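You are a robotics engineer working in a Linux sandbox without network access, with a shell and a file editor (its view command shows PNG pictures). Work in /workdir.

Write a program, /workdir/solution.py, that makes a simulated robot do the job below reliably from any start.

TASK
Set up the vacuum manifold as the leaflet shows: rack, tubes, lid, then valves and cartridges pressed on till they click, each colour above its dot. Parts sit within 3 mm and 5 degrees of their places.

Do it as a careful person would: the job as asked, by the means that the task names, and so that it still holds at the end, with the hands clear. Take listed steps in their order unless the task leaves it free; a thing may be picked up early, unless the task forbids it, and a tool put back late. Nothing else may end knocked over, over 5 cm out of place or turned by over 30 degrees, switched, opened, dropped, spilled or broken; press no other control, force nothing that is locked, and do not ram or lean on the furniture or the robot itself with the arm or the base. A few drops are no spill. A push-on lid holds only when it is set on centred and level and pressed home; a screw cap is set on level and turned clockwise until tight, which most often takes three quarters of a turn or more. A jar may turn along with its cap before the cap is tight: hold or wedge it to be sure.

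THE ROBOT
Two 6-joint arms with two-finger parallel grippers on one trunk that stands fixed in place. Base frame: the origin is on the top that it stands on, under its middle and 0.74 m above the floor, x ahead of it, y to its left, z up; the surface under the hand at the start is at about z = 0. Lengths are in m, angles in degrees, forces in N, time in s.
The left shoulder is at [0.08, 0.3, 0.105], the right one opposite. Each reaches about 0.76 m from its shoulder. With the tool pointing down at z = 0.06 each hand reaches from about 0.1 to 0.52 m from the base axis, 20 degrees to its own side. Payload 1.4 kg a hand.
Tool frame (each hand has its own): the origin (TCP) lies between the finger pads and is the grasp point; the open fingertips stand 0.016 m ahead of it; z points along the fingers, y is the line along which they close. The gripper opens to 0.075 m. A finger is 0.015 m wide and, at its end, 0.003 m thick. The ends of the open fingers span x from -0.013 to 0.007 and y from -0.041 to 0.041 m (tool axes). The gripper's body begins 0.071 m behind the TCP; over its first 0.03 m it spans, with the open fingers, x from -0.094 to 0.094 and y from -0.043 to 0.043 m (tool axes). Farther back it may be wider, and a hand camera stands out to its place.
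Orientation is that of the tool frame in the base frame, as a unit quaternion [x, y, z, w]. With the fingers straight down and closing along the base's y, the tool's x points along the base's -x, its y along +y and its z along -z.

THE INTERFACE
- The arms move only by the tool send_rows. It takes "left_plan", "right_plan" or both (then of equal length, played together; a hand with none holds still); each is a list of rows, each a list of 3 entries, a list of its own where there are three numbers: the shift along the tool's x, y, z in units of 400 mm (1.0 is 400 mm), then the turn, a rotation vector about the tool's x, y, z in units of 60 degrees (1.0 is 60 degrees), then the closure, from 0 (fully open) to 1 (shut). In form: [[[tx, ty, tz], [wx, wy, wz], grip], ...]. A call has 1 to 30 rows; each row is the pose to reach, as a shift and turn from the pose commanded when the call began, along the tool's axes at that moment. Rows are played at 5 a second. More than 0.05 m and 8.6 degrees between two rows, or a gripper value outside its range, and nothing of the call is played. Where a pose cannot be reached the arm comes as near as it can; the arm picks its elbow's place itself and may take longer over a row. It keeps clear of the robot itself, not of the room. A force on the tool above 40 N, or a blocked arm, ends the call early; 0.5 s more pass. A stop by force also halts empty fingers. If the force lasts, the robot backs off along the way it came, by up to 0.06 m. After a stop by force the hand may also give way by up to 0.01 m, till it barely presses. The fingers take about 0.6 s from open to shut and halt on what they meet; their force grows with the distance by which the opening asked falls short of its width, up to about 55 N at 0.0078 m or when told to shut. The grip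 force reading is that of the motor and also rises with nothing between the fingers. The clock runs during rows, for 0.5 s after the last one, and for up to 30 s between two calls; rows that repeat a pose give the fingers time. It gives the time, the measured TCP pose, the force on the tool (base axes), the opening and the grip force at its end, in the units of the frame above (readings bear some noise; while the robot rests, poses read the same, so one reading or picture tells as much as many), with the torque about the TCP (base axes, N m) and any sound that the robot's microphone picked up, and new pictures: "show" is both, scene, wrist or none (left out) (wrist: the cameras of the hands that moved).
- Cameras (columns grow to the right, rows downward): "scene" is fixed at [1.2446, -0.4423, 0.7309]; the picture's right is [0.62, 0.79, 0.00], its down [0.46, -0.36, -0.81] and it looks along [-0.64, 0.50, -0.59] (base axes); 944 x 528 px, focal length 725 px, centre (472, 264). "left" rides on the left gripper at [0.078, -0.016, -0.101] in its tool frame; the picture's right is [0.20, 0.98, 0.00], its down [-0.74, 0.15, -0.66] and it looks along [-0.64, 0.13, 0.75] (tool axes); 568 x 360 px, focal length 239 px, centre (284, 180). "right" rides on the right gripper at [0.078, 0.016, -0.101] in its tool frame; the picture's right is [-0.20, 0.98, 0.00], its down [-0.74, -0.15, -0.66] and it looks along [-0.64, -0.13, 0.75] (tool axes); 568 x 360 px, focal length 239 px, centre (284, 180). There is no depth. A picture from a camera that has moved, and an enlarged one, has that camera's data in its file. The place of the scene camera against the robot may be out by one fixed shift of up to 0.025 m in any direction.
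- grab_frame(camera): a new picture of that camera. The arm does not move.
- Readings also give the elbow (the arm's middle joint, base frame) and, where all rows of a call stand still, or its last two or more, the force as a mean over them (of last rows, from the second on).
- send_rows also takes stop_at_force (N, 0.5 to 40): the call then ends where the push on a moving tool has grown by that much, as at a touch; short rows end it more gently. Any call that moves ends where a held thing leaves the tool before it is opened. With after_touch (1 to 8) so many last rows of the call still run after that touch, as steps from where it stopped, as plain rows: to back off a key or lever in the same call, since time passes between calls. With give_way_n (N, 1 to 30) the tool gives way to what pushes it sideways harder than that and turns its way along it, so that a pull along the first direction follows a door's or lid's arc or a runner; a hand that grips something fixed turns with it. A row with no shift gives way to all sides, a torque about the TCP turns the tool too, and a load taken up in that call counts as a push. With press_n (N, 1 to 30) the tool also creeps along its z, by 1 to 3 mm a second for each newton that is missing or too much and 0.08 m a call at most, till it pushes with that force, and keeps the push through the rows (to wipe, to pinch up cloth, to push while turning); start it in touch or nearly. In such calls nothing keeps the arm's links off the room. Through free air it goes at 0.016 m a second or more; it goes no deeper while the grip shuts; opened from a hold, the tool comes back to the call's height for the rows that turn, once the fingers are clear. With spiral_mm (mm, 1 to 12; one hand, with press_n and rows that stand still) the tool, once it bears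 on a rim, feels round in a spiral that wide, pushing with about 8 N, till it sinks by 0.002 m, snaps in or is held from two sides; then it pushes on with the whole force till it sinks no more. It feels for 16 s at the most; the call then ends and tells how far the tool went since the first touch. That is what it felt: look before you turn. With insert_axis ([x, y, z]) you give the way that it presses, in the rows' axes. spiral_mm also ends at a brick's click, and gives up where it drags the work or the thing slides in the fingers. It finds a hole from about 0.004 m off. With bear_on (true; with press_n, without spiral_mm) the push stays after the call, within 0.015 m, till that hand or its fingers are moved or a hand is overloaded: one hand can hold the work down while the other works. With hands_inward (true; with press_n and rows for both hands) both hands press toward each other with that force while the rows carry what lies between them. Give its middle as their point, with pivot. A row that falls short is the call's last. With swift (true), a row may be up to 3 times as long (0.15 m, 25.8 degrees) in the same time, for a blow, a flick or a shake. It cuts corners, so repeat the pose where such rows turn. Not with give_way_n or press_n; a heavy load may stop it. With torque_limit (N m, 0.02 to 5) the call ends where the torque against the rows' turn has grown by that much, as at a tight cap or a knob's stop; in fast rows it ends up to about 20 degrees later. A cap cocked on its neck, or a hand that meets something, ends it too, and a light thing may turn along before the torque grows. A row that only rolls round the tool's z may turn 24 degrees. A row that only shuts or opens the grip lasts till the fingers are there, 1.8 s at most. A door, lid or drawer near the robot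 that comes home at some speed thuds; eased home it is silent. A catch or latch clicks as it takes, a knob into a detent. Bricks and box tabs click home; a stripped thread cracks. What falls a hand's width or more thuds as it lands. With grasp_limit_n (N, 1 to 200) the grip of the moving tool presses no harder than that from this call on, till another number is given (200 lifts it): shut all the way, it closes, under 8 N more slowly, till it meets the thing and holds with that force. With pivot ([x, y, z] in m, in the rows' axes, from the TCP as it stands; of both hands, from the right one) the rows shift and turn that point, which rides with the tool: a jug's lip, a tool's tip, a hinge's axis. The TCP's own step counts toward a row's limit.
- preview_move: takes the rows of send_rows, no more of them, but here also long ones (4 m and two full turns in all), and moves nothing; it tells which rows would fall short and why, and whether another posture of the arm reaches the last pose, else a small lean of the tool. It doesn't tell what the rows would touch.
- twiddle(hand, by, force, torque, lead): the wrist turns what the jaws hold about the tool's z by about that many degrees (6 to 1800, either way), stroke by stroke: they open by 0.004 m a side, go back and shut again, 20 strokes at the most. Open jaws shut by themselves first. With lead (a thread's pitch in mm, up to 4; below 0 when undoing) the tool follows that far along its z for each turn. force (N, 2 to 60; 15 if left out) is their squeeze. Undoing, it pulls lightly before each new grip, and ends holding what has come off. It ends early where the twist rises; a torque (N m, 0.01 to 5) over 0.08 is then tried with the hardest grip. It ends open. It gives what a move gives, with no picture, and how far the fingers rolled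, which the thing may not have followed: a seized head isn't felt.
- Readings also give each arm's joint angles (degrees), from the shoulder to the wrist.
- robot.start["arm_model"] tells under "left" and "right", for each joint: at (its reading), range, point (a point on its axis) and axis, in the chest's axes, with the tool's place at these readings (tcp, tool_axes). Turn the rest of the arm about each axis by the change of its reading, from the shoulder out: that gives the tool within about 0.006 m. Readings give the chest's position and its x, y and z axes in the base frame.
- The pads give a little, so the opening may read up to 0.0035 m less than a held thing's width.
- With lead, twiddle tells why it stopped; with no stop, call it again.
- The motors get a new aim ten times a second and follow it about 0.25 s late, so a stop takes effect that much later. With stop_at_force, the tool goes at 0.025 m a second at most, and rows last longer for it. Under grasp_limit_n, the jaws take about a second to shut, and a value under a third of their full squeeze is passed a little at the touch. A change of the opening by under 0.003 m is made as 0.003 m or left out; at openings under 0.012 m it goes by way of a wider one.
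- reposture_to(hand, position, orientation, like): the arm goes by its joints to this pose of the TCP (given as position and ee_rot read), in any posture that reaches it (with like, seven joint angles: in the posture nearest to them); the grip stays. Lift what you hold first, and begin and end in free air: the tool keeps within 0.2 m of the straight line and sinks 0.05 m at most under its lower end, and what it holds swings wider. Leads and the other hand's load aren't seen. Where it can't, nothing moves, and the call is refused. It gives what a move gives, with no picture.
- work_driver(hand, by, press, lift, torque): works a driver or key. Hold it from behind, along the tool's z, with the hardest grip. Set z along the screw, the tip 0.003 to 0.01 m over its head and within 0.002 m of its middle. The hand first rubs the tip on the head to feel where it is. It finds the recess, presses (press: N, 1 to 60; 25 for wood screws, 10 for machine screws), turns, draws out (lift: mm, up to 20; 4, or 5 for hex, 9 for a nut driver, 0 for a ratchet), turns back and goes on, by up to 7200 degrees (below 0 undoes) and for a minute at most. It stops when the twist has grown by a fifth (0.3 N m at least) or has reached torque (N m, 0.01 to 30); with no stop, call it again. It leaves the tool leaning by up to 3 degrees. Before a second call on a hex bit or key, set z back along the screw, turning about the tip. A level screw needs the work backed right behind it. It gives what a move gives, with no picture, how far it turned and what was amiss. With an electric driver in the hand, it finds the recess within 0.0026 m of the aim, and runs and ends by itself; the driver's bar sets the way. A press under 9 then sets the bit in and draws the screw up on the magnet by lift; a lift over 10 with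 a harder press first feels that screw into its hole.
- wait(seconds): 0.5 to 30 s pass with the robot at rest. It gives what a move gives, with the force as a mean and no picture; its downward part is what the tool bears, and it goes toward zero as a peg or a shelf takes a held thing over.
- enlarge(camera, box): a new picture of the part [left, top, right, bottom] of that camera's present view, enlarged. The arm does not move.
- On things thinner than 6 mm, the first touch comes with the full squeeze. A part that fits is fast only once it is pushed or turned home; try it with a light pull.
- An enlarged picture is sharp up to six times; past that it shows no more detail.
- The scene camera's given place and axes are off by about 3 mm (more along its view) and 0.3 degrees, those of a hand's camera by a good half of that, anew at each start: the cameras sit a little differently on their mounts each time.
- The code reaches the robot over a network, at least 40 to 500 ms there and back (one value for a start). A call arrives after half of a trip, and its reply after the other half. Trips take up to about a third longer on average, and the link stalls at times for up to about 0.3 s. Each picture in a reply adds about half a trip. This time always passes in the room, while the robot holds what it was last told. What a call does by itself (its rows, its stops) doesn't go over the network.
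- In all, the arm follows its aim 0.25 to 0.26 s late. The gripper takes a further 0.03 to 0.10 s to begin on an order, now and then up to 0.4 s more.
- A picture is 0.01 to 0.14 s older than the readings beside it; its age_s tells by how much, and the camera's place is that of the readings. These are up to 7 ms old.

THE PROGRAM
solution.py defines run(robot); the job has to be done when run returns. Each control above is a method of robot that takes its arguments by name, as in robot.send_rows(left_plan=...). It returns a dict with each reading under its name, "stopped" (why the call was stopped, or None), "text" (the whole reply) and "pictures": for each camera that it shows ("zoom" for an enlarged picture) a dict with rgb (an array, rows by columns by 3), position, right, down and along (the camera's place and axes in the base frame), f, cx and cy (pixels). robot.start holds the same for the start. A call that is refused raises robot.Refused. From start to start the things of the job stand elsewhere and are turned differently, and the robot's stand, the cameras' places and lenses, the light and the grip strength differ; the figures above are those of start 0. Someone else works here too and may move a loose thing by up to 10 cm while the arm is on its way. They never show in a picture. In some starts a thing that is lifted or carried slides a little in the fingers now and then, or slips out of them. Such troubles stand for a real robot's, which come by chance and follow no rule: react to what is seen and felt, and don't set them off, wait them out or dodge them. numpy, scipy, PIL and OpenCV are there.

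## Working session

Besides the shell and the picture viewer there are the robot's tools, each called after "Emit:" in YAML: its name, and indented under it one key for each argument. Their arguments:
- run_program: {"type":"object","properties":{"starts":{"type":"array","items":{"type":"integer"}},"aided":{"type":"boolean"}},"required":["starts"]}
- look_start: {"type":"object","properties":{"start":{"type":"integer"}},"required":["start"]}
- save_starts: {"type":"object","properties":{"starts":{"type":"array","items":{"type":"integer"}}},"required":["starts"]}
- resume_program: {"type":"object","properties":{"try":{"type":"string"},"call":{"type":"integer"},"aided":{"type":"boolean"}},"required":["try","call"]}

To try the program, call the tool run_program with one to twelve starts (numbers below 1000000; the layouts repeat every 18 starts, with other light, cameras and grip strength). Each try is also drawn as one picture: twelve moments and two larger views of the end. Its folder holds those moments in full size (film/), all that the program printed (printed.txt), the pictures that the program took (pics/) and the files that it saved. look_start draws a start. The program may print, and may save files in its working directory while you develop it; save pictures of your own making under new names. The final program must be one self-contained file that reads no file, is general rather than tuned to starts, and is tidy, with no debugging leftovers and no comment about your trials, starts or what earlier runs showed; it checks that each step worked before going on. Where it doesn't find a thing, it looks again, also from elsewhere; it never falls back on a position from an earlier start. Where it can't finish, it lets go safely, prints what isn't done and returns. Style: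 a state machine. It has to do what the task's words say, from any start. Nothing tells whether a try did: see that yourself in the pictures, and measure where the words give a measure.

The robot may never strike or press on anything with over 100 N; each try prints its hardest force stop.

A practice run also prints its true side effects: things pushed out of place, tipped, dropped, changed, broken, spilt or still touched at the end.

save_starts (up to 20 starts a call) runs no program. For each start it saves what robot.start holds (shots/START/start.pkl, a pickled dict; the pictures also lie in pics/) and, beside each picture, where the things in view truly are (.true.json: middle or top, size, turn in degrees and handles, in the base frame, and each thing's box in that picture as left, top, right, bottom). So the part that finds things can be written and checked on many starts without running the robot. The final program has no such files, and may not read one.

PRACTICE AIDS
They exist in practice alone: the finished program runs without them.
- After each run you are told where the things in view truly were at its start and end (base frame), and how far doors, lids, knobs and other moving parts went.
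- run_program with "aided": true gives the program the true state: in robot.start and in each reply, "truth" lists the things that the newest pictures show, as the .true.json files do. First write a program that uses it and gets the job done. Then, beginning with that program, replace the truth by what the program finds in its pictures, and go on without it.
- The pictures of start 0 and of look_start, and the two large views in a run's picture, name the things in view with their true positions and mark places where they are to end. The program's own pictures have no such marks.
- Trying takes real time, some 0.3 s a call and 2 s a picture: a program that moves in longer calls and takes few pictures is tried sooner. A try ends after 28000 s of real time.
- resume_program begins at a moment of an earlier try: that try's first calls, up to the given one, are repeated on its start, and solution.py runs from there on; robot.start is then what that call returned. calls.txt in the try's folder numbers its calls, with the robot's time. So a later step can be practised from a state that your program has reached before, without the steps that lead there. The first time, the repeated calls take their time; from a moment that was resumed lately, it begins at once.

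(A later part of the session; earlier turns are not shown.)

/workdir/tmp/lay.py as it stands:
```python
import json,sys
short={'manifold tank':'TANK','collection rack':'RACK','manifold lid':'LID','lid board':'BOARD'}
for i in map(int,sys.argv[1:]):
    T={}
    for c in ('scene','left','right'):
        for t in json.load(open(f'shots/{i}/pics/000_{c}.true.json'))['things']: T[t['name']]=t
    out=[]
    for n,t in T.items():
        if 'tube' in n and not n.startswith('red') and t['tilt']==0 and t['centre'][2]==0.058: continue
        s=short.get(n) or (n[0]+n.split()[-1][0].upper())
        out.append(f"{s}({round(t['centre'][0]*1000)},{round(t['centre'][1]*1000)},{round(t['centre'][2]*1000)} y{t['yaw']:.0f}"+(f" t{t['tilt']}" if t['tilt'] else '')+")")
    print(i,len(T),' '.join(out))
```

```bash
cd /workdir; cat src/70_arms.py src/75_eyes.py
```

```text
# ---------------------------------------------------------------------------------------------
# Driving the arms
# ---------------------------------------------------------------------------------------------

WIDEST = 75 * MM
MASS = {"rack": 0.12, "lid": 0.18}


class Setback(Exception):
    """A step didn't work out."""


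def between(first, second, count):
    """Poses that lead evenly from one pose to another."""
    return first @ nudge(np.linspace(0, 1, count + 1)[1:, None] * twist_of(inverse(first) @ second))


class Arm:
    """One arm.  Its joints are soft and they stick, so each is commanded ahead of where it is to be: by
    what friction takes, which is learnt as the arm moves, and by what a load or a wanted push takes."""

    FRICTION = np.array([0.27, 0.45, 0.3, 0.45, 0.5, 0.4]) * DEG
    FRICTION_BY_LOAD = np.array([0.0, 0.083, 0.08, 0.25, 0.25, 0.25]) * DEG
    SAG = np.array([0.0, 0.2, 0.15, 0.0, 0.0, 0.0]) * DEG
    EASED = 0.6
    CHOICES = np.array(list(itertools.product((False, True), repeat=6)))

    def __init__(self, robot, world, hand, random):
        self.robot, self.world, self.hand, self.random = robot, world, hand, random
        self.linkage, self.frame = world.arms[hand], world.hands[hand]
        self.command, self.command_known, self.closure = self.linkage.read, False, 0.0
        self.leads, self.clicks, self.grip_force = np.zeros((3, 6)), 0, 0.0

    def tool(self):
        return self.frame.pose()

    def opening(self):
        return self.world.openings[self.hand]

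    def held(self):
        return self.world.held_by(self.hand)

    def note(self, reply):
        self.world.take_reading(reply)
        self.grip_force = reply[self.hand + "_grip_force"]
        self.clicks += "click" in reply["text"].lower()
        if reply["stopped"]:
            self.command, self.command_known = self.linkage.read, False
            raise Setback(f"the {self.hand} arm stopped: {reply['stopped']}")

    def fix_command(self):
        """Rows count from the commanded pose, which no reading tells; this sets it outright."""
        joints = np.clip(self.linkage.read - self.SAG, JOINT_LOW + DEG, JOINT_HIGH - DEG)
        pose = tool_pose(self.hand, joints)
        self.note(self.robot.reposture_to(hand=self.hand, position=pose[:3, 3].tolist(),
                                          orientation=Rotation.from_matrix(pose[:3, :3]).as_quat().tolist()))
        self.command, self.command_known = joints, True

    def send(self, commands, **options):
        """Plays commanded postures, a row each, with more rows put in where a step is too long."""
        steps = [self.command]
        for command in np.clip(commands, JOINT_LOW, JOINT_HIGH):
            step = twist_of(inverse(tool_pose(self.hand, steps[-1])) @ tool_pose(self.hand, command))
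            steps += list(np.linspace(steps[-1], command, int(max(norm(step[:3]) / 0.046, norm(step[3:]) / (8 * DEG))) + 2)[1:])
        for part in np.array_split(steps[1:], (len(steps) + 28) // 30):
            twists = twist_of(inverse(tool_pose(self.hand, self.command)) @ tool_pose(self.hand, part))
            rows = [[(twist[:3] / 0.4).tolist(), (twist[3:] / (60 * DEG)).tolist(), self.closure] for twist in twists]
            reply = self.robot.send_rows(**{self.hand + "_plan": rows}, **options)
            self.command = part[-1]
            self.note(reply)

    def centred(self, readings, push=np.zeros(3)):
        """The commands that hold readings without any help from friction, and friction's hold either way."""
        held, tools, twists = self.held(), tool_pose(self.hand, readings), joint_twists(self.hand, readings)
        torques = force_torques(twists, tools[..., :3, 3], push)
        if held:
            torques = force_torques(twists, carry(tools @ held.local, held.centre), push + 9.81 * MASS.get(held.kind, 0) * UP)
        friction = self.FRICTION + self.FRICTION_BY_LOAD * np.abs(weight_torques(self.hand, readings) - torques)
        return readings - self.SAG + torques / STIFFNESS, friction

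    def follow(self, postures, free_air=True):
        """Moves through true postures, a row each.  In free air the strain is then eased, so that nothing creeps."""
        if (joint_margin(postures) < -2 * DEG).any():
            raise Setback(f"a pose is out of the {self.hand} arm's reach")
        linkage, start, each = self.linkage, self.linkage.read, np.arange(6)
        readings = start + linkage.reading_for(postures) - linkage.reading_for(linkage.joints())
        (commands, frictions), way, turned = self.centred(readings), np.zeros(6, int), start
        strain = np.clip(self.command - self.centred(start)[0], -self.EASED * frictions[0], self.EASED * frictions[0])
        for k, friction in enumerate(frictions):
            ahead = readings[min(k + 2, len(readings) - 1)] if not k else readings[k]
            way = np.where(np.abs(ahead - turned) > 0.05 * DEG, np.sign(ahead - turned).astype(int), way)
            turned = np.where(way * (readings[k] - turned) > 0, readings[k], turned)
            lead = np.where(way, way * friction + self.leads[way, each], strain)
            commands[k] += lead
        eased = commands[-1] - (1 - self.EASED) * lead * np.abs(way)
        self.send(np.vstack([commands, commands[-1], commands[-1], eased] if free_air else [commands, commands[-1]]))
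        if free_air:
            self.leads[way, each] += 0.5 * np.abs(way) * np.clip(readings[-1] - linkage.read, -0.5 * DEG, 0.5 * DEG)
            self.leads = np.clip(self.leads, -1.5 * DEG, 1.5 * DEG)

    def travel_to(self, goal):
        """Goes to a true posture on a free path."""
        if joint_margin(goal) < 0:
            raise Setback(f"a pose is out of the {self.hand} arm's reach")
        if not self.command_known:
            self.fix_command()
        path = find_path(self.world, self.hand, goal, self.random)
        if path is None:
            raise Setback(f"the {self.hand} arm has no free path")
        postures, stride = [], 0.03 if self.held() else 0.04
        for start, end in itertools.pairwise([self.linkage.joints()] + path):
            share = np.linspace(0, 1, int(travel(start, end) / stride) + 4)[1:, None]
            postures += list(start + (end - start) * (share - np.sin(2 * np.pi * share) / 8))
        self.follow(np.array(postures))

    def glide(self, *tools, stride=8 * MM, free_air=True):
        """Moves the tool on straight lines through poses."""
        legs = [between(first, second, int(norm(second[:3, 3] - first[:3, 3]) / stride) + 1)
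                for first, second in itertools.pairwise((self.tool(),) + tools)]
        self.follow(self.world.joints_for(self.hand, np.concatenate(legs)), free_air)

    def settle(self, tool, point, tolerance, tries=5):
        """Brings the tool to a pose in free air, with as few joints as will do.  The tolerance is that of
        the place of a point (in the tool's frame) and of the turn.  Gives the miss as a share of it."""
        for left in range(tries, -1, -1):
            axes, joints = shift(*carry(tool, point)), self.linkage.joints()
            miss = twist_of(inverse(axes) @ tool @ inverse(self.tool()) @ axes) / tolerance
            if norm(miss) < 1 or not left:
                return norm(miss)
            effects = (adjoint(inverse(axes)) @ joint_twists(self.hand, joints) / tolerance[:, None]) * self.CHOICES[:, None]
            moves = np.linalg.pinv(effects) @ miss
            scatter = norm(norm(np.swapaxes(effects, 1, 2)) * (0.05 * DEG + 0.08 * np.abs(moves)))
            costs = np.hypot(norm((effects @ moves[..., None])[..., 0] - miss), scatter)
            self.follow(joints + moves[1 + costs[1:].argmin()] * np.array([[0.6], [1.0]]))

    def press(self, force):
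        """Presses straight down and lets off again, while every joint stays where it is."""
        forces = np.linspace(0, force, int(force / 4) + 2)
        readings = np.tile(self.linkage.read, (len(forces), 1))
        commands, frictions = self.centred(readings, -forces[:, None] * UP)
        commands += np.clip(commands - commands[0], -frictions, frictions)
        self.send(np.vstack([commands[1:], commands[-1], commands[::-1]]))

    def set_opening(self, opening, **options):
        self.closure = float(np.clip(1 - opening / WIDEST, 0, 1))
        self.send([self.command] * 2, **options)

    def feel_around(self, tool, axes, radius, twist):
        """Circles outward around a pose, and twists to and fro about the upright through some axes' origin."""
        share, centre = np.linspace(0.2, 1, 16), shift(*axes[:3, 3])
        angle = 5 * np.pi * share
        circle = flat(radius * share * np.cos(angle), radius * share * np.sin(angle), 0.0, twist * share * np.sin(1.4 * angle))
        self.follow(self.world.joints_for(self.hand, centre @ circle @ inverse(centre) @ tool), free_air=False)

    def let_go(self, opening, way):
        """Takes the strain off the joints, opens the fingers and draws back."""
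        self.send([self.centred(self.linkage.read)[0]])
        self.set_opening(opening)
        self.glide(shift(*way) @ self.tool())


# ---------------------------------------------------------------------------------------------
# Looking
# ---------------------------------------------------------------------------------------------

def skeleton(world, hand, joints):
    """Points along the middle of an arm and its hand."""
    links = link_poses(hand, joints)
    in_tool = np.array([(0, 0, 0), (-0.044, 0, -0.078), (-0.044, 0, -0.166), world.cameras[hand].local[:3, 3]])
    return np.concatenate([carry(links[2], np.linspace(0, LINKS[2], 4)), carry(links[-1], in_tool)], -2)


def arms_apart(world, hand, joints):
    """Whether postures of an arm keep well away from the other arm as it stands."""
    others = skeleton(world, other(hand), world.arms[other(hand)].joints())
    return norm(skeleton(world, hand, joints)[..., None, :] - others).min((-1, -2)) > 0.17


class Eyes:
    """Takes pictures, and finds places to take them from."""

    def __init__(self, robot, world, random):
        self.robot, self.world, self.random = robot, world, random
        self.lenses = {camera: Lens(robot.start["pictures"][camera]) for camera in world.cameras}
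        self.bench_colours = {camera: [] for camera in world.cameras}

    def view(self, camera, picture):
        """Each camera's colours are balanced on the bench in its first pictures."""
        colours, usual = self.bench_colours[camera], PAINT_RGB[PAINT["bench"]]
        if len(colours) < 3 and (colour := bench_colour(picture["rgb"])) is not None:
            colours.append(colour)
        return View(camera, picture, usual / np.median(colours or [usual], 0))

    def whole(self, camera):
        return self.view(camera, self.robot.grab_frame(camera=camera)["pictures"][camera])

    def close_up(self, camera, point, span):
        """A view that is about `span` wide around a point."""
        lens = self.lenses[camera]
        lens.pose = self.world.cameras[camera].pose()
        half = lens.size / 2 * np.clip(span * lens.scale(point) / lens.size[0], 1 / 6, 1)
        if half[0] > 0.4 * lens.size[0]:
            return self.whole(camera)
        middle = np.clip(lens.project(point), half, lens.size - half)
        box = [int(edge) for edge in (*(middle - half), *(middle + half))]
        return self.view(camera, self.robot.enlarge(camera=camera, box=box)["pictures"]["zoom"])

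    def share_seen(self, camera, points, pose=None):
        """The share of some points that a camera sees, where it is or from a pose."""
        world, lens = self.world, self.lenses[camera]
        shapes = world.shapes(camera) if pose is None else world.still_shapes() + world.arm_shapes(other(camera))
        lens.pose = world.cameras[camera].pose() if pose is None else pose
        eye = lens.pose[:3, 3]
        hits = Hits(shapes, eye, unit(points - eye))
        clear = (hits.depth > norm(points - eye) - 12 * MM) * np.where(hits.veils[PAINT["glass"]] < norm(points - eye), 0.7, 1)
        return (clear * lens.inside(lens.project(points), 10)).mean()

    def lookout(self, hand, points):
        """A posture from which a hand's camera shows some points, from a side that the other cameras lack."""
        world, middle, now = self.world, points.mean(0), self.world.arms[hand].joints()

        def across(pose):
            line = unit(middle - pose[..., :3, 3])
            return np.eye(3) - line[..., None] * line[..., None, :]

        known = 0.1 * np.eye(3) + sum(self.share_seen(camera, points) ** 2 * across(world.cameras[camera].pose())
                                      for camera in ("scene", other(hand)))
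        drawn = self.random.uniform((-70, -45, 30, -40, -75, -110), (35, 45, 150, 82, 75, 110), (12000, 6))
        joints = np.vstack([now, mirrored(hand, drawn)])
        cameras = world.tool_at(hand, joints) @ world.cameras[hand].local
        seen, bones = carry(inverse(cameras), middle), skeleton(world, hand, joints)
        good = (np.abs(seen[:, 0]) < 0.7 * seen[:, 2]) & (seen[:, 1] > -0.5 * seen[:, 2]) & (seen[:, 1] < -0.3 * seen[:, 2])
        good &= (norm(seen) < 0.5) & (norm(seen) > 0.22) & arms_apart(world, hand, joints)
        good &= (bones[..., 2].min(1) > 0.14) & (bones[..., 1].max(1) < 0.45) & (bones[..., 0].max(1) < 0.7)
        good &= norm(bones - middle).min(1) > 0.18
        costs = 0.8 * travel(now, joints) + 3 * norm(seen) + 0.5 * (np.arange(len(joints)) > 0)
        best = min(np.flatnonzero(good)[:60], default=0, key=lambda k: costs[k] + np.trace(
            np.linalg.inv(known + self.share_seen(hand, points, cameras[k]) ** 2 * across(cameras[k]))))
        return joints[best]
```

```bash
cd /workdir; cat src/80_task.py; cat dev/wrap.py dev/rec.py dev/util.py; cat solution.py; cat tmp/ob.py
```

```text
# ---------------------------------------------------------------------------------------------
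# The job, as a state machine: each state does one step, checks it, and names the next state
# ---------------------------------------------------------------------------------------------

PARKED = (15, -35, 105, 70, 0, 0)
OVERVIEWS = ((0, -20, 115, 68, 43, -98), (17, -2, 89, 69, 51, -73))
MOUTHS = {"rack": (112 * MM,), "tube": (56 * MM, 16 * MM), "lid": (LID_SEAT,), "valve": (TIP,), "cartridge": (TIP,)}
SQUEEZE = {"tube": 30}
PUSHES = (6, 9, 12, 16, 20, FULL_PUSH)


class Job:
    MOST_PICKS, MOST_SEARCHES, MOST_SETBACKS = 12, 8, 40

    def __init__(self, robot):
        self.robot, self.world, self.random = robot, World(robot.start), np.random.default_rng(0)
        self.eyes = Eyes(robot, self.world, self.random)
        self.arms = {hand: Arm(robot, self.world, hand, self.random) for hand in SIDES}
        self.thing = self.errand = self.stance = self.arm = None
        self.tries = collections.Counter()

    def run(self, state):
        while state:
            try:
                state = state()
            except (Setback, self.robot.Refused) as setback:
                print(f"Setback: {setback}")
                state = self.recover if self.count("setbacks") < self.MOST_SETBACKS else None
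        self.leave()

    # Helpers

    def count(self, *key):
        self.tries[key] += 1
        return self.tries[key]

    def order(self):
        """The things in the leaflet's order; of a kind the farthest comes first, so that none is in the way."""
        world = self.world
        colours = sorted(COLOURS, key=lambda colour: -norm(carry(world.tank.pose(), (PORT_X[colour], 0, 0))))
        tubes, valves, cartridges = ([world.parts[kind, colour] for colour in colours] for kind in ("tube",) + PUSH_FITS)
        return [world.rack] + tubes + [world.lid] + valves + cartridges

    def look(self, views, sought=()):
        observe(self.world, views, sought)

    def park(self, hand):
        if travel(self.world.arms[hand].joints(), mirrored(hand, PARKED)) > 0.05:
            self.arms[hand].travel_to(mirrored(hand, PARKED))

    def go(self, tool):
        """Takes the working arm to a pose; the other arm makes way if it has to."""
        world, hand = self.world, self.arm.hand
        goal = world.joints_for(hand, tool)
        if not arms_apart(world, hand, np.linspace(world.arms[hand].joints(), goal, 20)).all():
            self.park(other(hand))
        self.arm.travel_to(goal)

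    def watch(self, hand, points):
        """Takes an idle arm to where its camera shows some points."""
        goal = self.eyes.lookout(hand, points)
        if travel(self.world.arms[hand].joints(), goal) > 0.01:
            self.arms[hand].travel_to(goal)

    def seat_pose(self):
        """Where the present thing has to get, turned about its axis as it is now if that is free."""
        holder, seat = seat_on(self.world, self.thing)
        spin = yaw_of(inverse(holder.pose()) @ self.thing.pose())
        return holder.pose() @ seat @ turn(2, {"lid": 0, "rack": np.pi * np.round(spin / np.pi)}.get(self.thing.kind, spin))

    def tool_over_seat(self, height):
        return self.seat_pose() @ shift(z=height) @ inverse(self.thing.local)

    def height_over_seat(self):
        return (inverse(self.seat_pose()) @ self.thing.pose())[2, 3]

    def check_grip(self):
        if self.arm.opening() < max(self.stance.width - 5 * MM, 1 * MM):
            raise Setback(f"the {self.thing.name} isn't in the fingers")

    def look_at_work(self, sought=()):
        """Looks at the present thing with all three cameras."""
        thing, hand = self.thing, self.arm.hand
        focus = thing.middle() - (0.02 if thing.kind in PUSH_FITS else 0.05) * UP
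        span = 0.26 if thing.kind in PUSH_FITS else 0.42
        self.look([self.eyes.whole(hand)] + [self.eyes.close_up(camera, focus, span) for camera in ("scene", other(hand))], sought)

    # States

    def survey(self):
        """Looks over the whole bench, which also shows how the arms and cameras are off."""
        world, eyes = self.world, self.eyes
        self.look([eyes.view(camera, self.robot.start["pictures"][camera]) for camera in world.cameras][:1])
        for overview in OVERVIEWS:
            for hand, arm in self.arms.items():
                arm.travel_to(mirrored(hand, overview))
            self.look([eyes.whole(camera) for camera in world.cameras], [t for t in world.large if not t.known])
        return self.choose

    def choose(self):
        """Takes the next thing in order."""
        world = self.world
        self.thing = next((thing for thing in self.order() if not thing.fitted), None)
        if not self.thing:
            return None
        missing = [thing for thing in [world.tank] + self.order() if not thing.known]
        if any(thing in (self.thing, world.tank) or self.tries["search", thing] < 2 for thing in missing):
            return self.search
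        self.errand = Errand(world, self.thing, self.random)
        return self.reach

    def search(self):
        """Looks for what is missing, each time from other places."""
        world, eyes = self.world, self.eyes
        missing = [thing for thing in [world.tank] + self.order() if not thing.known]
        rounds = [self.count("search", thing) for thing in missing][0]
        if rounds > self.MOST_SEARCHES:
            print(f"The {missing[0].name} can't be found.")
            return None
        views = []
        for hand, side in SIDES.items():
            spot = np.append(self.random.uniform((0.1, 0), (0.7, 0.3)) * (1, side), 0.02)
            if rounds == 1:
                self.park(hand)
            elif rounds <= 1 + len(OVERVIEWS):
                self.arms[hand].travel_to(mirrored(hand, OVERVIEWS[rounds - 2] + self.random.normal(0, 4, 6)))
            else:
                self.watch(hand, spot + 0.04 * ring(UP, 6))
        views = [eyes.close_up("scene", (x, 0.07, 0.03), 0.7) for x in (0.22, 0.58)]
        self.look(views + [eyes.whole(hand) for hand in SIDES], missing)
        for thing in world.things():
            self.tries["search", thing] = 0
        return self.choose

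    def reach(self):
        """Brings an open hand close to the thing, and sees whether it still is where it was."""
        thing, world = self.thing, self.world
        failures = self.tries["failures", thing]
        self.stance = stance = self.errand.pick_up(min(0.5 * failures, 2))
        if self.count("picks", thing) > self.MOST_PICKS:
            print(f"The {thing.name} can't be put in place.")
            return None
        if not stance:
            return self.inspect
        self.arm = arm = self.arms[stance.hand]
        planned = untwisted(thing, thing.pose())
        if abs(arm.opening() - stance.opening) > 1.5 * MM:
            arm.set_opening(stance.opening)
        self.go(shift(*stance.way) @ stance.tool)
        self.look([self.eyes.whole(arm.hand), self.eyes.close_up("scene", thing.middle(), 0.2 + 2 * thing.reach)], [thing])
        if not thing.known:
            return self.choose
        moved = untwisted(thing, thing.pose()) @ inverse(planned)
        if thing.kind == "rack" and moved[0, 0] < 0:
            moved = thing.pose() @ turn(2, np.pi) @ inverse(planned)
        self.stance = stance = stance._replace(pose=moved @ stance.pose, tool=moved @ stance.tool)
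        slip = twist_of(inverse(stance.tool) @ moved @ stance.tool)
        if norm(slip[:3]) > 8 * MM or norm(slip[3:]) > 6 * DEG:
            return self.reach
        return self.grasp

    def inspect(self):
        """No grasp is in reach: takes a closer look at how the thing lies."""
        hand = self.random.choice(list(SIDES))
        self.park(other(hand))
        self.watch(hand, carry(self.thing.pose(), self.thing.skin[::10]))
        self.look([self.eyes.close_up(camera, self.thing.middle(), 0.35) for camera in (hand, "scene")], [self.thing])
        return self.choose

    def grasp(self):
        """Closes the fingers on the thing and lifts it."""
        thing, arm, stance = self.thing, self.arm, self.stance
        arm.settle(shift(*stance.way) @ stance.tool, np.zeros(3), spread(2, 3), 2)
        arm.glide(stance.tool)
        if arm.settle(stance.tool, np.zeros(3), spread(1.2, 2.5), 2) > 4:
            raise Setback(f"the fingers don't get around the {thing.name}")
        planned = inverse(stance.tool) @ stance.pose
        arm.set_opening(0, grasp_limit_n=SQUEEZE.get(thing.kind, 200))
        if abs(arm.opening() - stance.width + 1 * MM) > 3.2 * MM:
            raise Setback(f"the fingers missed the {thing.name}")
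        off = twist_of(inverse(arm.tool()) @ stance.tool) * (SLIDING > 0)
        thing.put(arm.tool() @ nudge(off) @ planned, SLIDING / 3 + GRIPPED, arm.frame, arm.tool())
        arm.glide(shift(z=stance.lift) @ arm.tool())
        self.check_grip()
        return self.carry

    def carry(self):
        """Takes the thing over its seat, or over a free spot from where it can be taken better."""
        thing, arm = self.thing, self.arm
        stance, at_seat = self.errand.put_down(arm.hand)
        if not stance:
            raise Setback(f"there is no place to put the {thing.name}")
        self.stance = stance
        self.go(shift(z=stance.lift) @ stance.tool)
        self.check_grip()
        self.tries["alignments", thing] = 0
        return self.align if at_seat else self.lay_down

    def lay_down(self):
        thing, arm, stance = self.thing, self.arm, self.stance
        self.look([self.eyes.whole(arm.hand), self.eyes.close_up("scene", thing.middle(), 0.3 + 2 * thing.reach)])
        arm.glide(shift(z=-3 * MM) @ stance.pose @ inverse(thing.local), stride=5 * MM, free_air=False)
        pose = shift(*(thing.middle() - carry(stance.pose, thing.centre))[:2]) @ stance.pose
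        thing.put(pose, 2 * freedom(thing, pose))
        arm.let_go(stance.opening, stance.way)
        return self.reach

    def align(self):
        """Holds the thing just over the mouth of its seat, by sight."""
        thing, arm, world = self.thing, self.arm, self.world
        mouth = MOUTHS[thing.kind][0]
        self.watch(other(arm.hand), carry(self.seat_pose(), np.vstack([ring(UP, 4) * 6 * MM + z * UP for z in (mouth, mouth + 0.02)])))
        self.look_at_work()
        if not world.tank.known:
            raise Setback("the tank is out of sight")
        if norm((self.seat_pose() - thing.pose())[:2, 3]) > 20 * MM:
            return self.carry
        tolerance = spread((0.7, 0.7, 1.5), (1.5, 1.5, 8) if thing.colour else (1, 0.7, 0.35))
        for _ in range(4):
            arm.settle(self.tool_over_seat(mouth + 5 * MM), thing.local[:3, 3], tolerance, 4)
            self.check_grip()
            self.look_at_work()
            if arm.settle(self.tool_over_seat(mouth + 5 * MM), thing.local[:3, 3], tolerance, 0) < 1.6:
                break
        return self.insert

    def insert(self):
        """Lowers the thing into its seat; where it catches on a rim, it feels around for the way in."""
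        thing, arm = self.thing, self.arm
        lowest = ENTRY[thing.kind] - self.stance.lift
        heights = [mouth - 14 * MM for mouth in MOUTHS[thing.kind] if mouth - 14 * MM > lowest + 5 * MM] + [lowest - 2 * MM]
        for height in heights:
            arm.glide(self.tool_over_seat(height), stride=5 * MM, free_air=False)
            for radius in (2.5 * MM, 5 * MM, None):
                if self.height_over_seat() < height + 7.5 * MM:
                    break
                if not radius:
                    return self.back_out
                arm.feel_around(self.tool_over_seat(self.height_over_seat() - 12 * MM), thing.pose(), radius,
                                0 if thing.colour else radius / thing.reach)
                arm.glide(self.tool_over_seat(height), stride=5 * MM, free_air=False)
        self.check_grip()
        return self.press if thing.kind in PUSH_FITS else self.release

    def press(self):
        """Presses a push fit home, no harder than it takes to hear it click."""
        for force in PUSHES:
            clicks = self.arm.clicks
            self.arm.press(force)
            if self.arm.clicks > clicks:
                return self.release
        return self.back_out

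    def back_out(self):
        """The thing didn't go in: lifts it out for another try."""
        self.arm.glide(shift(z=ENTRY[self.thing.kind] - self.height_over_seat()) @ self.arm.tool(), free_air=False)
        self.check_grip()
        if self.count("alignments", self.thing) >= 3:
            raise Setback(f"the {self.thing.name} doesn't go into its seat")
        return self.align

    def release(self):
        """Lets go, and looks whether the thing sits where it should."""
        thing, arm = self.thing, self.arm
        holder, pose = seat_on(self.world, thing)[0], self.seat_pose()
        thing.put(pose, SEATED[thing.kind], holder, pose)
        arm.let_go(self.stance.opening, self.stance.way)
        self.look_at_work([thing])
        off = twist_of(inverse(self.seat_pose()) @ thing.pose())
        if not thing.known or norm(off[:3]) > 4 * MM or norm(off[3:]) > 5 * DEG:
            raise Setback(f"the {thing.name} doesn't sit in its place")
        thing.fitted = True
        return self.choose

    def recover(self):
        """Frees the hands after a setback."""
        self.count("failures", self.thing)
        for arm in self.arms.values():
            held = arm.held()
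            if held and arm.opening() > 2 * MM and self.count("carries", held) % 3:
                return self.carry
            if held:
                held.known, held.parent = False, None
            if arm is self.arm:
                arm.let_go(arm.opening() + 14 * MM, 0.03 * unit(UP - arm.tool()[:3, 2]))
        return self.choose

    def leave(self):
        """Takes the hands clear, and tells what is left undone."""
        for hand in SIDES:
            try:
                self.park(hand)
            except (Setback, self.robot.Refused) as setback:
                print(f"Setback: {setback}")
        undone = [thing.name for thing in self.order() if not thing.fitted]
        print("Not in place: " + ", ".join(undone) if undone else "The manifold is set up.")


def run(robot):
    job = Job(robot)
    job.run(job.survey)
import os; os.environ['OPENBLAS_NUM_THREADS']='1'
import pickle,time,traceback,sys
from rec import Rec
import sol
from sol import *
cv2.setNumThreads(1)
np.set_printoptions(precision=1,suppress=True,linewidth=200)
class Pk(pickle.Pickler):
    def persistent_id(s,o): return 'robot' if isinstance(o,Rec) else None
    def reducer_override(s,o):
        if isinstance(o,Aspects): return Aspects,(o.solids,o.centre,o.reach)
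        return NotImplemented
class Un(pickle.Unpickler):
    robot=None
    def persistent_load(s,k): return s.robot
def dump(o,f):
    with open(f,'wb') as g: Pk(g).dump(o)
def load(f,robot=None,fresh=True):
    u=Un(open(f,'rb')); u.robot=robot; o=u.load()
    w=o[0].world if isinstance(o[0],Job) else o[0]
    if fresh:
        for t in w.everything:
            t.solids=SHAPES[t.kind](t.colour); t.aspects=Aspects(t.solids,t.centre,t.reach)
    return o
def show(t):
    P=t.pose(); p=t.parent; return '%s@%s %s l%.1f y%.1f'%(t.name,getattr(p,'name','hand' if t.world.in_hand(t) else 'bench'),t.middle()*1000,lean_of(P)/DEG,(np.arctan2(P[1,2],P[0,2]) if t.colour else yaw_of(P))/DEG)
def tw(M): return twist_of(M)/spread(1,1)
class Stop(BaseException): pass
def main(robot,resume=None,stop=None,limit=3600,setbacks=6,setup=None):
    r=Rec(robot); os.makedirs('snap',exist_ok=True); t0=time.time(); n0=0
    sol.print=lambda *a:(r.say('!!',*a),print(*a))
    if resume: job,name=load(f'/workdir/runs/{resume[0]}/snap/s{resume[1]}.pkl',r)
    else: job=Job(r); name='survey'
    if resume and len(resume)>2: name=resume[2]
    if setup: setup(job)
    w=job.world
    ov=Eyes.view
    def view(s,c,p):
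        v=ov(s,c,p); v.src=(c,{k:(cv2.imencode('.png',np.asarray(x),[cv2.IMWRITE_PNG_COMPRESSION,1])[1] if k=='rgb' else x) for k,x in p.items()},PAINT_RGB[1]/np.median(s.bench_colours[c] or [PAINT_RGB[1]],0)); return v
    Eyes.view=view
    ob=sol.observe
    def observe(w,views,sought=(),*a):
        dump((w,[v.src for v in views],list(sought)),f'snap/o{r.n}.pkl'); t=time.process_time()
        before={t:(t.known,t.middle(),t.local) for t in w.everything}; hands={h:w.hands[h].pose() for h in SIDES}
        out=ob(w,views,sought,*a); s=''
        for th,(k,m,l) in before.items():
            if k and not th.known: s+=' LOST '+th.name+';'
            elif th.known and w.in_hand(th): s+=' inhand %s;'%tw(th.local@inverse(l))
            elif th.known and (not k or norm(th.middle()-m)>0.003) and r.n>14: s+=' '+show(th)+';'
        h=job.arm.hand if job.arm else 'left'
        r.say('  look %.1fs'%(time.process_time()-t),h,'hand',(w.hands[h].pose()-hands[h])[:3,3]*1000,s); return out
    sol.observe=observe
    os_=Arm.settle
    def settle(s,*a,**k):
        n=r.n; m=os_(s,*a,**k); r.say('  settle %.1f in %d'%(m,r.n-n)); return m
    Arm.settle=settle
    op=Arm.press
    def press(s,F,*a):
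        op(s,F,*a); r.say('  press',F,'height %.1f'%(job.height_over_seat()*1000))
    Arm.press=press
    def wrapstate(nm,f):
        def g(self):
            if not os.path.exists(f'snap/s{r.n}.pkl'): dump((job,nm),f'snap/s{r.n}.pkl')
            th=job.thing; s=''
            if th and nm in('insert','press','release','back_out'): s='off %s'%tw(inverse(job.seat_pose())@th.pose())
            if th and nm=='grasp':
                G=inverse(job.stance.pose)@job.stance.tool; s='%s %s slant %.0f at %s open %.0f cost %.1f q %s'%(show(th),job.arm.hand,np.arctan2(-G[2,0],-G[2,2])/DEG,G[:3,3]*1000,job.stance.opening*1000,job.stance.cost,(w.joints_for(job.arm.hand,job.stance.tool)/DEG).round())
            if nm=='carry': s='w %.1f f %.0f'%(job.arm.opening()*1000,job.arm.grip_force)
            r.say(nm.upper(),th.name if th and nm=='reach' else '',s,'(real %.0f cpu %.0f)'%(time.time()-t0,time.process_time()) if nm=='choose' else '')
            if (stop and stop(job,nm)) or time.time()-t0>limit or (nm=='recover' and job.count('dev',t0)>setbacks) or os.path.exists('/workdir/STOP'): raise Stop()
            return f(self)
        return g
    names=list(vars(Job)); 
    for nm in names[names.index('survey'):names.index('leave')]: setattr(Job,nm,wrapstate(nm,getattr(Job,nm)))
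    try: job.run(getattr(job,name))
    except Stop: r.say('stopped by dev')
    except Exception: r.say(traceback.format_exc()); print('CRASH')
    r.say('END',[t.name for t in w.everything if t.fitted],'real %.0f cpu %.0f'%(time.time()-t0,time.process_time()))
    dump((job,'end'),'snap/end.pkl')
import os; os.environ['OPENBLAS_NUM_THREADS']='1'
import pickle,time
class Rec:
    """robot wrapper that logs the calls"""
    def __init__(s,robot):
        s.r=robot; s.start=robot.start; s.Refused=robot.Refused; s.n=0; s.f=open('log.stream','wb'); s.txt=open('trace.txt','w'); s.t=0; s.rec('start',{},robot.start); s.t0=time.time()
    def say(s,*a): print('[%d %.0fs]'%(s.n,s.t),*a,file=s.txt,flush=True)
    def rec(s,name,kw,r):
        d={k:v for k,v in r.items() if k!='pictures'}
        d['pictures']={c:{k:v for k,v in p.items() if k!='rgb'} for c,p in r.get('pictures',{}).items()}
        if 'left_position' in r: s.last=r; s.t=r['time_s']
        pickle.dump(dict(n=s.n,name=name,kw=kw,r=d,t=time.time()),s.f); s.f.flush()
    def __getattr__(s,name):
        if name.startswith('__'): raise AttributeError(name)
        def call(**kw):
            s.n+=1
            try: r=getattr(s.r,name)(**kw)
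            except s.Refused as e: s.say('REFUSED',name,e); raise
            s.rec(name,kw,r)
            extra=[l for l in r['text'].split('\n') if l and not l.startswith(('time_s','left_','right_','chest','left joints','right joints','truth'))]
            if (extra and name not in('enlarge','grab_frame')) or r.get('stopped'): s.say(name,'TEXT',extra,r.get('stopped'))
            return r
        return call
import os; os.environ['OPENBLAS_NUM_THREADS']='1'
import sys,json,glob,pickle,time; sys.path[:0]=['/workdir/dev','/workdir/tmp']
from sol import *
import sol
from mont import mont
np.set_printoptions(precision=2,suppress=True,linewidth=170)
NAMES={'manifold tank':('tank',(23,0,62)),'collection rack':('rack',(0,0,49)),'manifold lid':('lid',(0,0,26.5)),'lid board':('board',(0,0,4)),'cartridge board':('stand',(0,0,23))}
def tname(t):
    if t['name'] in NAMES: return NAMES[t['name']][0]
    w=t['name'].split(); return w[0]+' '+w[-1]
def mid(th):
    for k,c in NAMES.values():
        if k==th.kind: return np.array(c)*MM
    return np.array([0,0,LENGTH[th.kind]/2])
def allthings(w): return {f.name:f for f in w.frames if isinstance(f,sol.Thing)}
def loadpic(f):
    p=json.load(open(f[:-4]+'.json')); p['rgb']=cv2.imread(f)[...,::-1].copy(); p['file']=f; return p
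def loadrun(run):
    L=pickle.load(open(f'/workdir/runs/{run}/log.pkl','rb'))
    F={c:sorted(glob.glob(f'/workdir/runs/{run}/pics/*_{c}.png'),key=lambda f:int(f.split('/')[-1].split('_')[0])) for c in ('scene','left','right','zoom')}
    for l in L:
        for c in l['r']['pictures']: l['r']['pictures'][c]['file']=F[c].pop(0)
    return L
def draw(o,s=1):
    v=o.view; im=cv2.resize(np.clip(v.rgb,0,255).astype(np.uint8)[...,::-1].copy(),None,fx=s,fy=s,interpolation=cv2.INTER_CUBIC)
    if len(o.local)==0: return im
    P=v.project(o.world)
    for p,n,m in zip(P,o.normal,o.miss):
        a=tuple(np.rint(((p+.5)*s-.5)*16).astype(int))
        if np.isnan(m): cv2.circle(im,a,16,(0,0,255),-1,cv2.LINE_AA,4)
        else:
            cv2.line(im,a,tuple(np.rint(((p+n*m*4+.5)*s-.5)*16).astype(int)),(255,255,0),1,cv2.LINE_AA,4); cv2.circle(im,a,12,(255,0,255),-1,cv2.LINE_AA,4)
    return im
def withpics(r):
    for p in r['pictures'].values(): p['rgb']=cv2.imread(p['file'])[...,::-1].copy()
    return r
def draw(w,v,s=1,reach_mm=1.5):
    v.pose=w.cameras[v.camera].pose(); o=Outline(v,w.shapes(v.camera),w.things())
    im=cv2.resize(np.clip(v.rgb,0,255).astype(np.uint8)[...,::-1].copy(),None,fx=s,fy=s,interpolation=cv2.INTER_CUBIC)
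    if len(o.local)==0: return im
    P=v.project(o.points); miss=o.match(P,np.clip(reach_mm*MM*o.scale,2.5,40))
    for p,n,m in zip(P,o.normal,miss):
        a=tuple(np.rint(((p+.5)*s-.5)*16).astype(int))
        if np.isnan(m): cv2.circle(im,a,14,(0,0,255),-1,cv2.LINE_AA,4)
        else:
            cv2.line(im,a,tuple(np.rint(((p+n*m*4+.5)*s-.5)*16).astype(int)),(255,255,0),1,cv2.LINE_AA,4); cv2.circle(im,a,10,(255,0,255),-1,cv2.LINE_AA,4)
    return im
def truthof(L):
    T={}
    for l in L:
        for t in l['r'].get('truth',[]): T[tname(t)]=t
    return T
def err(th,t):
    P=th.pose(); d=(carry(P,mid(th))-t['centre'])/MM
    if th.colour: a=lean_of(P)/DEG-t['tilt']
    else:
        per={'rack':180,'board':90}.get(th.kind,360); a=(yaw_of(P)/DEG-t['yaw']+per/2)%per-per/2
    return d,a
def put_truth(w,T):
    for th in w.everything:
        t=T.get(th.name)
        if t and t['tilt']==0:
            P=flat(*t['centre'],t['yaw']*DEG)@shift(*-mid(th)); P[2,3]=round(P[2,3]/0.004)*0.004; th.put(P,spread((.3,.3,.01),(.01,.01,.3)))
    t=T['red tube']; w.stand.put(flat(*t['centre'][:2],0,t['yaw']*DEG)@shift(-.026,-.062),spread((.3,.3,.01),(.01,.01,.3)))
    w.leaflet.put(flat(0.893+round(w.stand.middle()[0]-.29,1),0.16,0,-3*DEG),spread((8,8,.1),(.1,.1,2)))
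def stream(run):
    f=open(f'/workdir/runs/{run}/log.stream','rb'); L=[]
    try:
        while True: L.append(pickle.load(f))
    except EOFError: return L
def moves(run):
    cmd={}; last=None
    for l in stream(run):
        r=l['r']
        if 'left_position' not in r: continue
        if l['name']=='reposture_to':
            M=shift(*l['kw']['position']); M[:3,:3]=Rotation.from_quat(l['kw']['orientation']).as_matrix(); cmd[l['kw']['hand']]=M
        for h in SIDES:
            if h+'_plan' in l['kw'] and h in cmd:
                c0=solve_joints(h,cmd[h]); P=[cmd[h]@nudge(np.r_[np.array(x[0])*.4,np.array(x[1])*60*DEG]) for x in l['kw'][h+'_plan']]; cmd[h]=P[-1]
                yield dict(n=l['n'],h=h,c0=c0/DEG,C=solve_joints(h,np.array(P))/DEG,r0=read_joints(last,h)/DEG,r1=read_joints(r,h)/DEG,r=r)
        last=r
import sys; sys.path.insert(0,'/workdir/dev')
import wrap
def run(robot): wrap.main(robot,limit=900,setbacks=2)
import sys; sys.path.insert(0,'/workdir/dev')
from util import *
import wrap as W
from sol import wrap
def rundir(run): return sorted(glob.glob(f'/workdir/runs/{run.split("_")[0].zfill(3)}_start{run.split("_")[1]}'))[0]
def get(run,n):
    w,src,sought=W.load(f'{rundir(run)}/snap/o{n}.pkl')
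    views=[View(c,dict(p,rgb=cv2.imdecode(p['rgb'],1)),b) for c,p,b in src]
    return w,views,sought
def model(w,v,width=420):
    k=v.size[0]/width; c,r=np.arange(width)*k,np.arange(int(v.size[1]/k))*k
    h=Hits(w.shapes(v.camera),v.pose[:3,3],v.rays(np.stack(grid(c,r),-1)))
    return np.ascontiguousarray(np.clip(h.colours(),0,255).reshape(len(c),len(r),3).transpose(1,0,2)[...,::-1].astype(np.uint8))
def verbose():
    oc=Finder.candidates
    def cand(self,th,*a):
        c=oc(self,th,*a); print(' cand',th.name,*['%.2f %s %.0f;'%(m,(carry(P,th.centre)*1000).round(),lean_of(P)/DEG) for m,_,P in c[:4]]); return c
    Finder.candidates=cand
if __name__=='__main__':
    ims=[]; flags=[a for a in sys.argv[1:] if a[0]=='-']
    if '-v' in flags: verbose()
    for a in sys.argv[1:]:
        if a[0]=='-': continue
        run,ns=a.split(':')
        for n in ns.split(','):
            w,views,sought=get(run,n); before={t:(t.known,t.middle(),t.local) for t in w.everything}; t0=time.time()
            if '-p' in flags: w.aim(views)
            else: observe(w,views,sought)
            print(run,n,'%.1fs'%(time.time()-t0),[('LOST '+t.name) if not t.known else W.show(t)+(' %s'%W.tw(t.local@inverse(l)) if w.in_hand(t) else '') for t,(k,m,l) in before.items() if (k or t.known) and (k!=t.known or norm(t.middle()-m)>.003 or w.in_hand(t) or t in sought)])
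            if '-q' in flags: continue
            for v in views:
                ims.append(draw(w,v,600/v.size[0]))
                if '-m' in flags: ims.append(model(w,v,600))
    if ims: mont(ims,'/workdir/tmp/m.png',2 if '-m' in flags else 3)
```

View /workdir/start0/pics/000_scene.png

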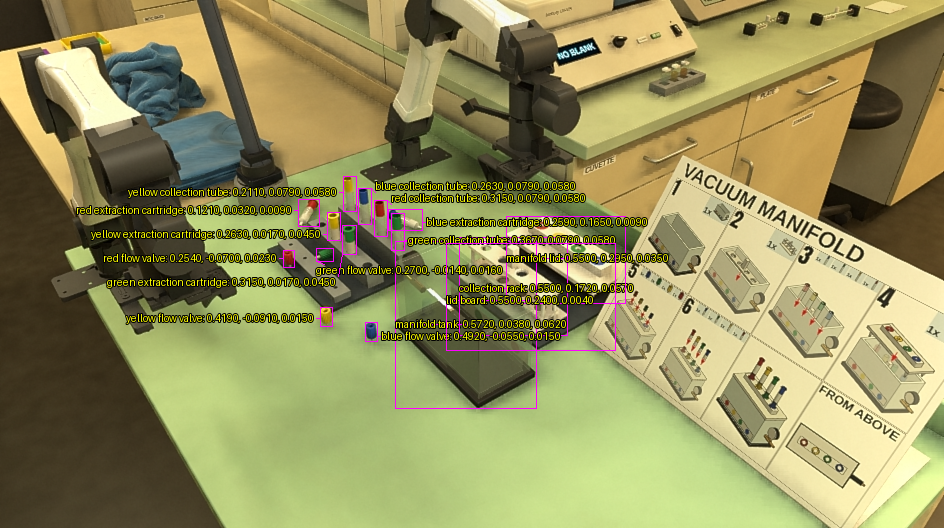

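```bash
cd /workdir; ls runs; cut -c1-220 runs/009_start14/trace.txt | tail -75; python3 tmp/lay.py 14
```

```text
002_start0
003_start1
003_start2
004_start1
004_start13
004_start2
004_start3
004_start8
004_start9
005_start0
005_start13
005_start3
005_start9
006_start18
006_start20
006_start22
006_start23
006_start25
006_start26
006_start27
006_start28
006_start29
006_start30
006_start32
006_start35
007_start3
008_start3
009_start10
009_start14
009_start17
[201 362s]   settle 4.5 in 0
[205 372s]   settle 5.5 in 4
[208 372s]   look 1.8s left hand [ 0.  -0.1  1.4]  inhand [-0.1  0.   0.3 -0.   0.6  0. ];
[208 372s]   settle 5.8 in 0
[212 381s]   settle 4.4 in 4
[215 381s]   look 1.5s left hand [ 0.5 -0.5  1.4]  inhand [-0.4  0.   0.2 -0.   0.3  0. ];
[215 381s]   settle 5.2 in 0
[215 381s] INSERT  off [ 1.1 -1.  64.4 -0.6  6.4  0. ] 
[217 388s] RELEASE  off [-1.3  3.   6.1  0.2  0.3 -0. ] 
[223 393s]   look 1.1s left hand [-0.7 -1.1 -1. ] 
[223 393s] CHOOSE   (real 593 cpu 56)
[223 393s] REACH red tube  
[227 408s]   look 0.5s right hand [ 1.   2.1 -0.6] 
[227 408s] GRASP  red tube@stand [301.   90.5  58.1] l0.1 y-159.5 right slant 48 at [-5.1  0.  94.9] open 34 cost 0.7 q [ 57.   9. 111.  13.  -2.  -1.] 
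[228 411s]   settle 0.6 in 1
[230 415s]   settle 0.6 in 1
[232 420s] CARRY  w 14.9 f 27 
[234 428s] ALIGN   
[238 434s]   look 1.7s right hand [-0.5  2.7  0.7]  inhand [-0.8 -0.  -1.4  0.   0.9  0. ];
[242 444s]   settle 6.8 in 4
[245 444s]   look 1.7s right hand [ 0.3  1.6 -0.7]  inhand [-0.2 -0.   0.1  0.  -0.3  0. ];
[245 444s]   settle 6.2 in 0
[249 453s]   settle 4.5 in 4
[252 453s]   look 1.8s right hand [-0.9  0.6 -0.9]  inhand [ 0.4  0.  -0.2 -0.   0.4  0. ];
[252 453s]   settle 5.1 in 0
[256 463s]   settle 5.8 in 4
[259 463s]   look 1.8s right hand [1.5 0.2 0.7]  inhand [-0.7 -0.   0.2 -0.   0.4  0. ];
[259 463s]   settle 5.7 in 0
[263 473s]   settle 11.6 in 4
[266 473s]   look 1.8s right hand [-0.1 -0.6  0.1]  inhand [ 0.4  0.  -0.4 -0.   0.4  0. ];
[266 473s]   settle 11.0 in 0
[266 473s] INSERT  off [ 2.2  3.3 74.5  0.8  4.8 -0. ] 
[268 480s] RELEASE  off [-1.8 -1.3  5.9 -0.1  0.1  0. ] 
[274 485s]   look 0.8s right hand [-0.3  0.6 -0.2] 
[274 485s] CHOOSE   (real 721 cpu 71)
[274 485s] REACH lid  
[278 495s]   look 1.4s left hand [1.9 0.6 0.2] 
[278 495s] GRASP  lid@bench [548.3 296.7  36.1] l0.6 y-0.1 left slant 67 at [-10.9  -0.   49. ] open 46 cost 0.5 q [ -1.  13. 133. -32.  -1.   0.] 
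[279 499s]   settle 0.4 in 1
[281 503s]   settle 0.8 in 1
[283 507s] CARRY  w 27.7 f 60 
[286 522s] ALIGN   
[290 529s]   look 1.4s left hand [-1.3 -1.7  0.2]  inhand [ 0. -0.  0.  0.  0.  0.];
[294 538s]   settle 4.0 in 4
[297 538s]   look 1.1s left hand [-0.6 -1.2 -1. ]  inhand [ 0.6 -0.1  1.3 -0.   0.3  0. ];
[297 538s]   settle 4.1 in 0
[301 547s]   settle 3.1 in 4
[304 547s]   look 0.4s left hand [-0.4 -0.4 -1.7]  inhand [ 0.1 -0.   0.2  0.   0.2  0. ];
[304 547s]   settle 4.2 in 0
[308 555s]   settle 2.9 in 4
[311 555s]   look 1.1s left hand [-0.   0.5 -0.7]  inhand [ 0.1 -0.  -0.2 -0.  -0.2  0. ];
[311 555s]   settle 3.2 in 0
[315 564s]   settle 1.6 in 4
[318 564s]   look 0.3s left hand [-0.3 -0.4 -0.2]  inhand [ 0.1  0.  -0.2 -0.  -0.1  0. ];
[318 564s]   settle 1.4 in 0
[318 564s] INSERT  off [ 0.3  0.  32.3  1.   0.2  0.3] 
[320 568s] RELEASE  off [ 1.6 -2.5  2.8 -0.  -0.5 -0.2] 
[326 573s]   look 1.7s left hand [ 0.5  1.2 -0.8] 
[326 573s] CHOOSE   (real 848 cpu 82)
[326 573s] REACH blue valve  
[332 594s]   look 1.3s right hand [ 0.8  2.  -0.5] 
[332 594s] GRASP  blue valve@bench [273.9 212.8  15.1] l2.8 y-32.4 right slant 54 at [-10.1   0.   24.8] open 34 cost 3.8 q [73. 35. 95.  2. 23. 24.] 
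[333 597s]   settle 0.8 in 1
[336 603s]   settle 1.9 in 2
[338 607s] CARRY  w 14.9 f 60 
[338 607s] !! Setback: there is no place to put the blue valve
[338 607s] RECOVER   
[338 607s] CARRY  w 14.9 f 60 
[338 607s] !! Setback: there is no place to put the blue valve
[338 607s] RECOVER   
[338 607s] CARRY  w 14.9 f 60 
[338 607s] !! Setback: there is no place to put the blue valve
[338 607s] RECOVER   
[338 607s] stopped by dev
[338 607s] END ['lid', 'rack', 'red tube', 'yellow tube', 'green tube', 'blue tube'] real 878 cpu 87
14 16 TANK(632,-30,62 y-8) RACK(550,172,57 y0) LID(550,295,35 y0) rT(304,88,58 y4) rV(193,-89,8 y51 t90) rC(406,33,9 y4 t88) yV(365,-76,15 y175) yC(235,-36,28 y168 t90) gV(224,-114,15 y-51) gC(308,26,45 y4) bV(277,210,15 y84) bC(118,4,9 y4 t87) BOARD(550,240,4 y0)
```

```bash
cd /workdir; cat tmp/plan.py; cat tmp/an6.py; ls tmp
```

```text
import sys; sys.path.insert(0,'/workdir/dev')
from util import *
PARK=np.array([25,-25,100,70,0,0])*DEG
def setq(w,h,q):
    a=w.arms[h]; a.set_reading(a.reading_for(q))
def slant(s):
    G=inverse(s.pose)@s.tool; return np.arctan2(-G[2,0],-G[2,2])/DEG
def go(w,h,tool,rnd):
    q=w.joints_for(h,tool) if tool.ndim==2 else tool
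    p=find_path(w,h,q,rnd); setq(w,h,q); return 'X' if p is None else str(len(p))
def sim(n,verbose):
    w=pickle.load(open(f'tmp/w{n}.pkl','rb')); rnd=np.random.default_rng(0)
    T=truthof(loadrun(f'006_start{n}'))
    for th in w.everything:
        if not th.known and th.name in T:
            t=T[th.name]; th.put(flat(*t['centre'],t['yaw']*DEG)@shift(*-mid(th)),spread(1,1))
    P={h:PARK*[s,1,1,1,s,s] for h,s in SIDES.items()}
    for h in SIDES: setq(w,h,P[h])
    far=sorted(COLOURS,key=lambda c:-norm(carry(w.tank.pose(),(PORT_X[c],0,0))))
    order=[w.rack]+[w.parts['tube',c] for c in far]+[w.lid]+[w.parts[k,c] for k in PUSH_FITS for c in far]
    out=[]; t0=time.time()
    for th in order:
        t1=time.time(); e=Errand(w,th,rnd); s=(th.colour[0]+th.kind[0].upper() if th.colour else th.kind)+':'
        for k in range(4):
            a=e.pick_up()
            if a is None: s+='NOPICK'; break
            h=a.hand; w.openings[h]=a.opening
            p=go(w,h,shift(*a.way)@a.tool,rnd); setq(w,h,w.joints_for(h,a.tool)); w.openings[h]=a.width-.0015
            th.put(a.pose,GRIPPED,w.hands[h]); setq(w,h,w.joints_for(h,shift(z=a.lift)@a.tool))
            b,seat=e.put_down(h)
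            if b is None: s+='NOPUT'; break
            p+=go(w,h,shift(z=b.lift)@b.tool,rnd); w.openings[h]=b.opening
            th.put(b.pose,GRIPPED); setq(w,h,w.joints_for(h,shift(*b.way)@b.tool)); p+=go(w,h,P[h],rnd)
            s+='%s%.0f(%.1f %s)'%(h[0].upper(),slant(a),a.cost,p)+('d%.0f'%((ENTRY[th.kind]-b.lift)/MM) if seat and ENTRY[th.kind]-b.lift>.001 else '')
            if verbose: print(th.name,h,'slant %.0f'%slant(a),(inverse(a.pose)@a.tool)[:3,3]*1000,w.joints_for(h,a.tool).__truediv__(DEG).round(),a.opening,(a.way*1000).round(),'->',(b.pose[:3,3]*1000).round(),(w.joints_for(h,b.tool)/DEG).round(),b.opening,'%.1f %.1f'%(a.cost,b.cost),'%.1fs'%(time.time()-t1))
            if seat: break
        hd,st=seat_on(w,th); th.put(hd.pose()@st,GRIPPED,hd); out.append(s)
        for h in SIDES: setq(w,h,P[h])
    print(n,n%18,'%.0fs'%(time.time()-t0),' '.join(out),flush=True)
if __name__=='__main__':
    for n in sys.argv[1:]: sim(int(n),len(sys.argv)==2)
import sys; sys.path.insert(0,'/workdir/dev')
from util import *
for m in moves(sys.argv[1]):
    if m['h']=='right' and int(sys.argv[2])<=m['n']<=int(sys.argv[3]):
        print('%3d %2d'%(m['n'],len(m['C'])),' | '.join('%6.2f %6.2f %5.2f'%(c-a,b-a,c-b) for c,a,b in zip(m['C'][-1],m['r0'],m['r1'])))
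an1.py
an5.py
an5b.py
an6.py
an7.py
cal1.py
cal2.py
cal3.py
cal_004_start13.pkl
cal_004_start8.pkl
cal_004_start9.pkl
cam20.pkl
cam20.txt
cam23.pkl
cam23.txt
cam27.pkl
cam27.txt
cam28.pkl
cam28.txt
cls.py
col.npy
col.py
det.py
det1.py
det2.py
det3.py
dims.py
exp004.py
geo.py
geo2.py
grid.py
lay.py
leaf.py
m.png
m1.png
mont.py
ob.py
p1.txt
p2.txt
plan.py
reg.py
sheet.py
sheet0.png
sheet1.png
sheet2.png
src_old
surv.py
sz.py
tri.py
w18.pkl
w20.pkl
w22.pkl
w23.pkl
w25.pkl
w26.pkl
w27.pkl
w28.pkl
w29.pkl
w30.pkl
w32.pkl
w35.pkl
```

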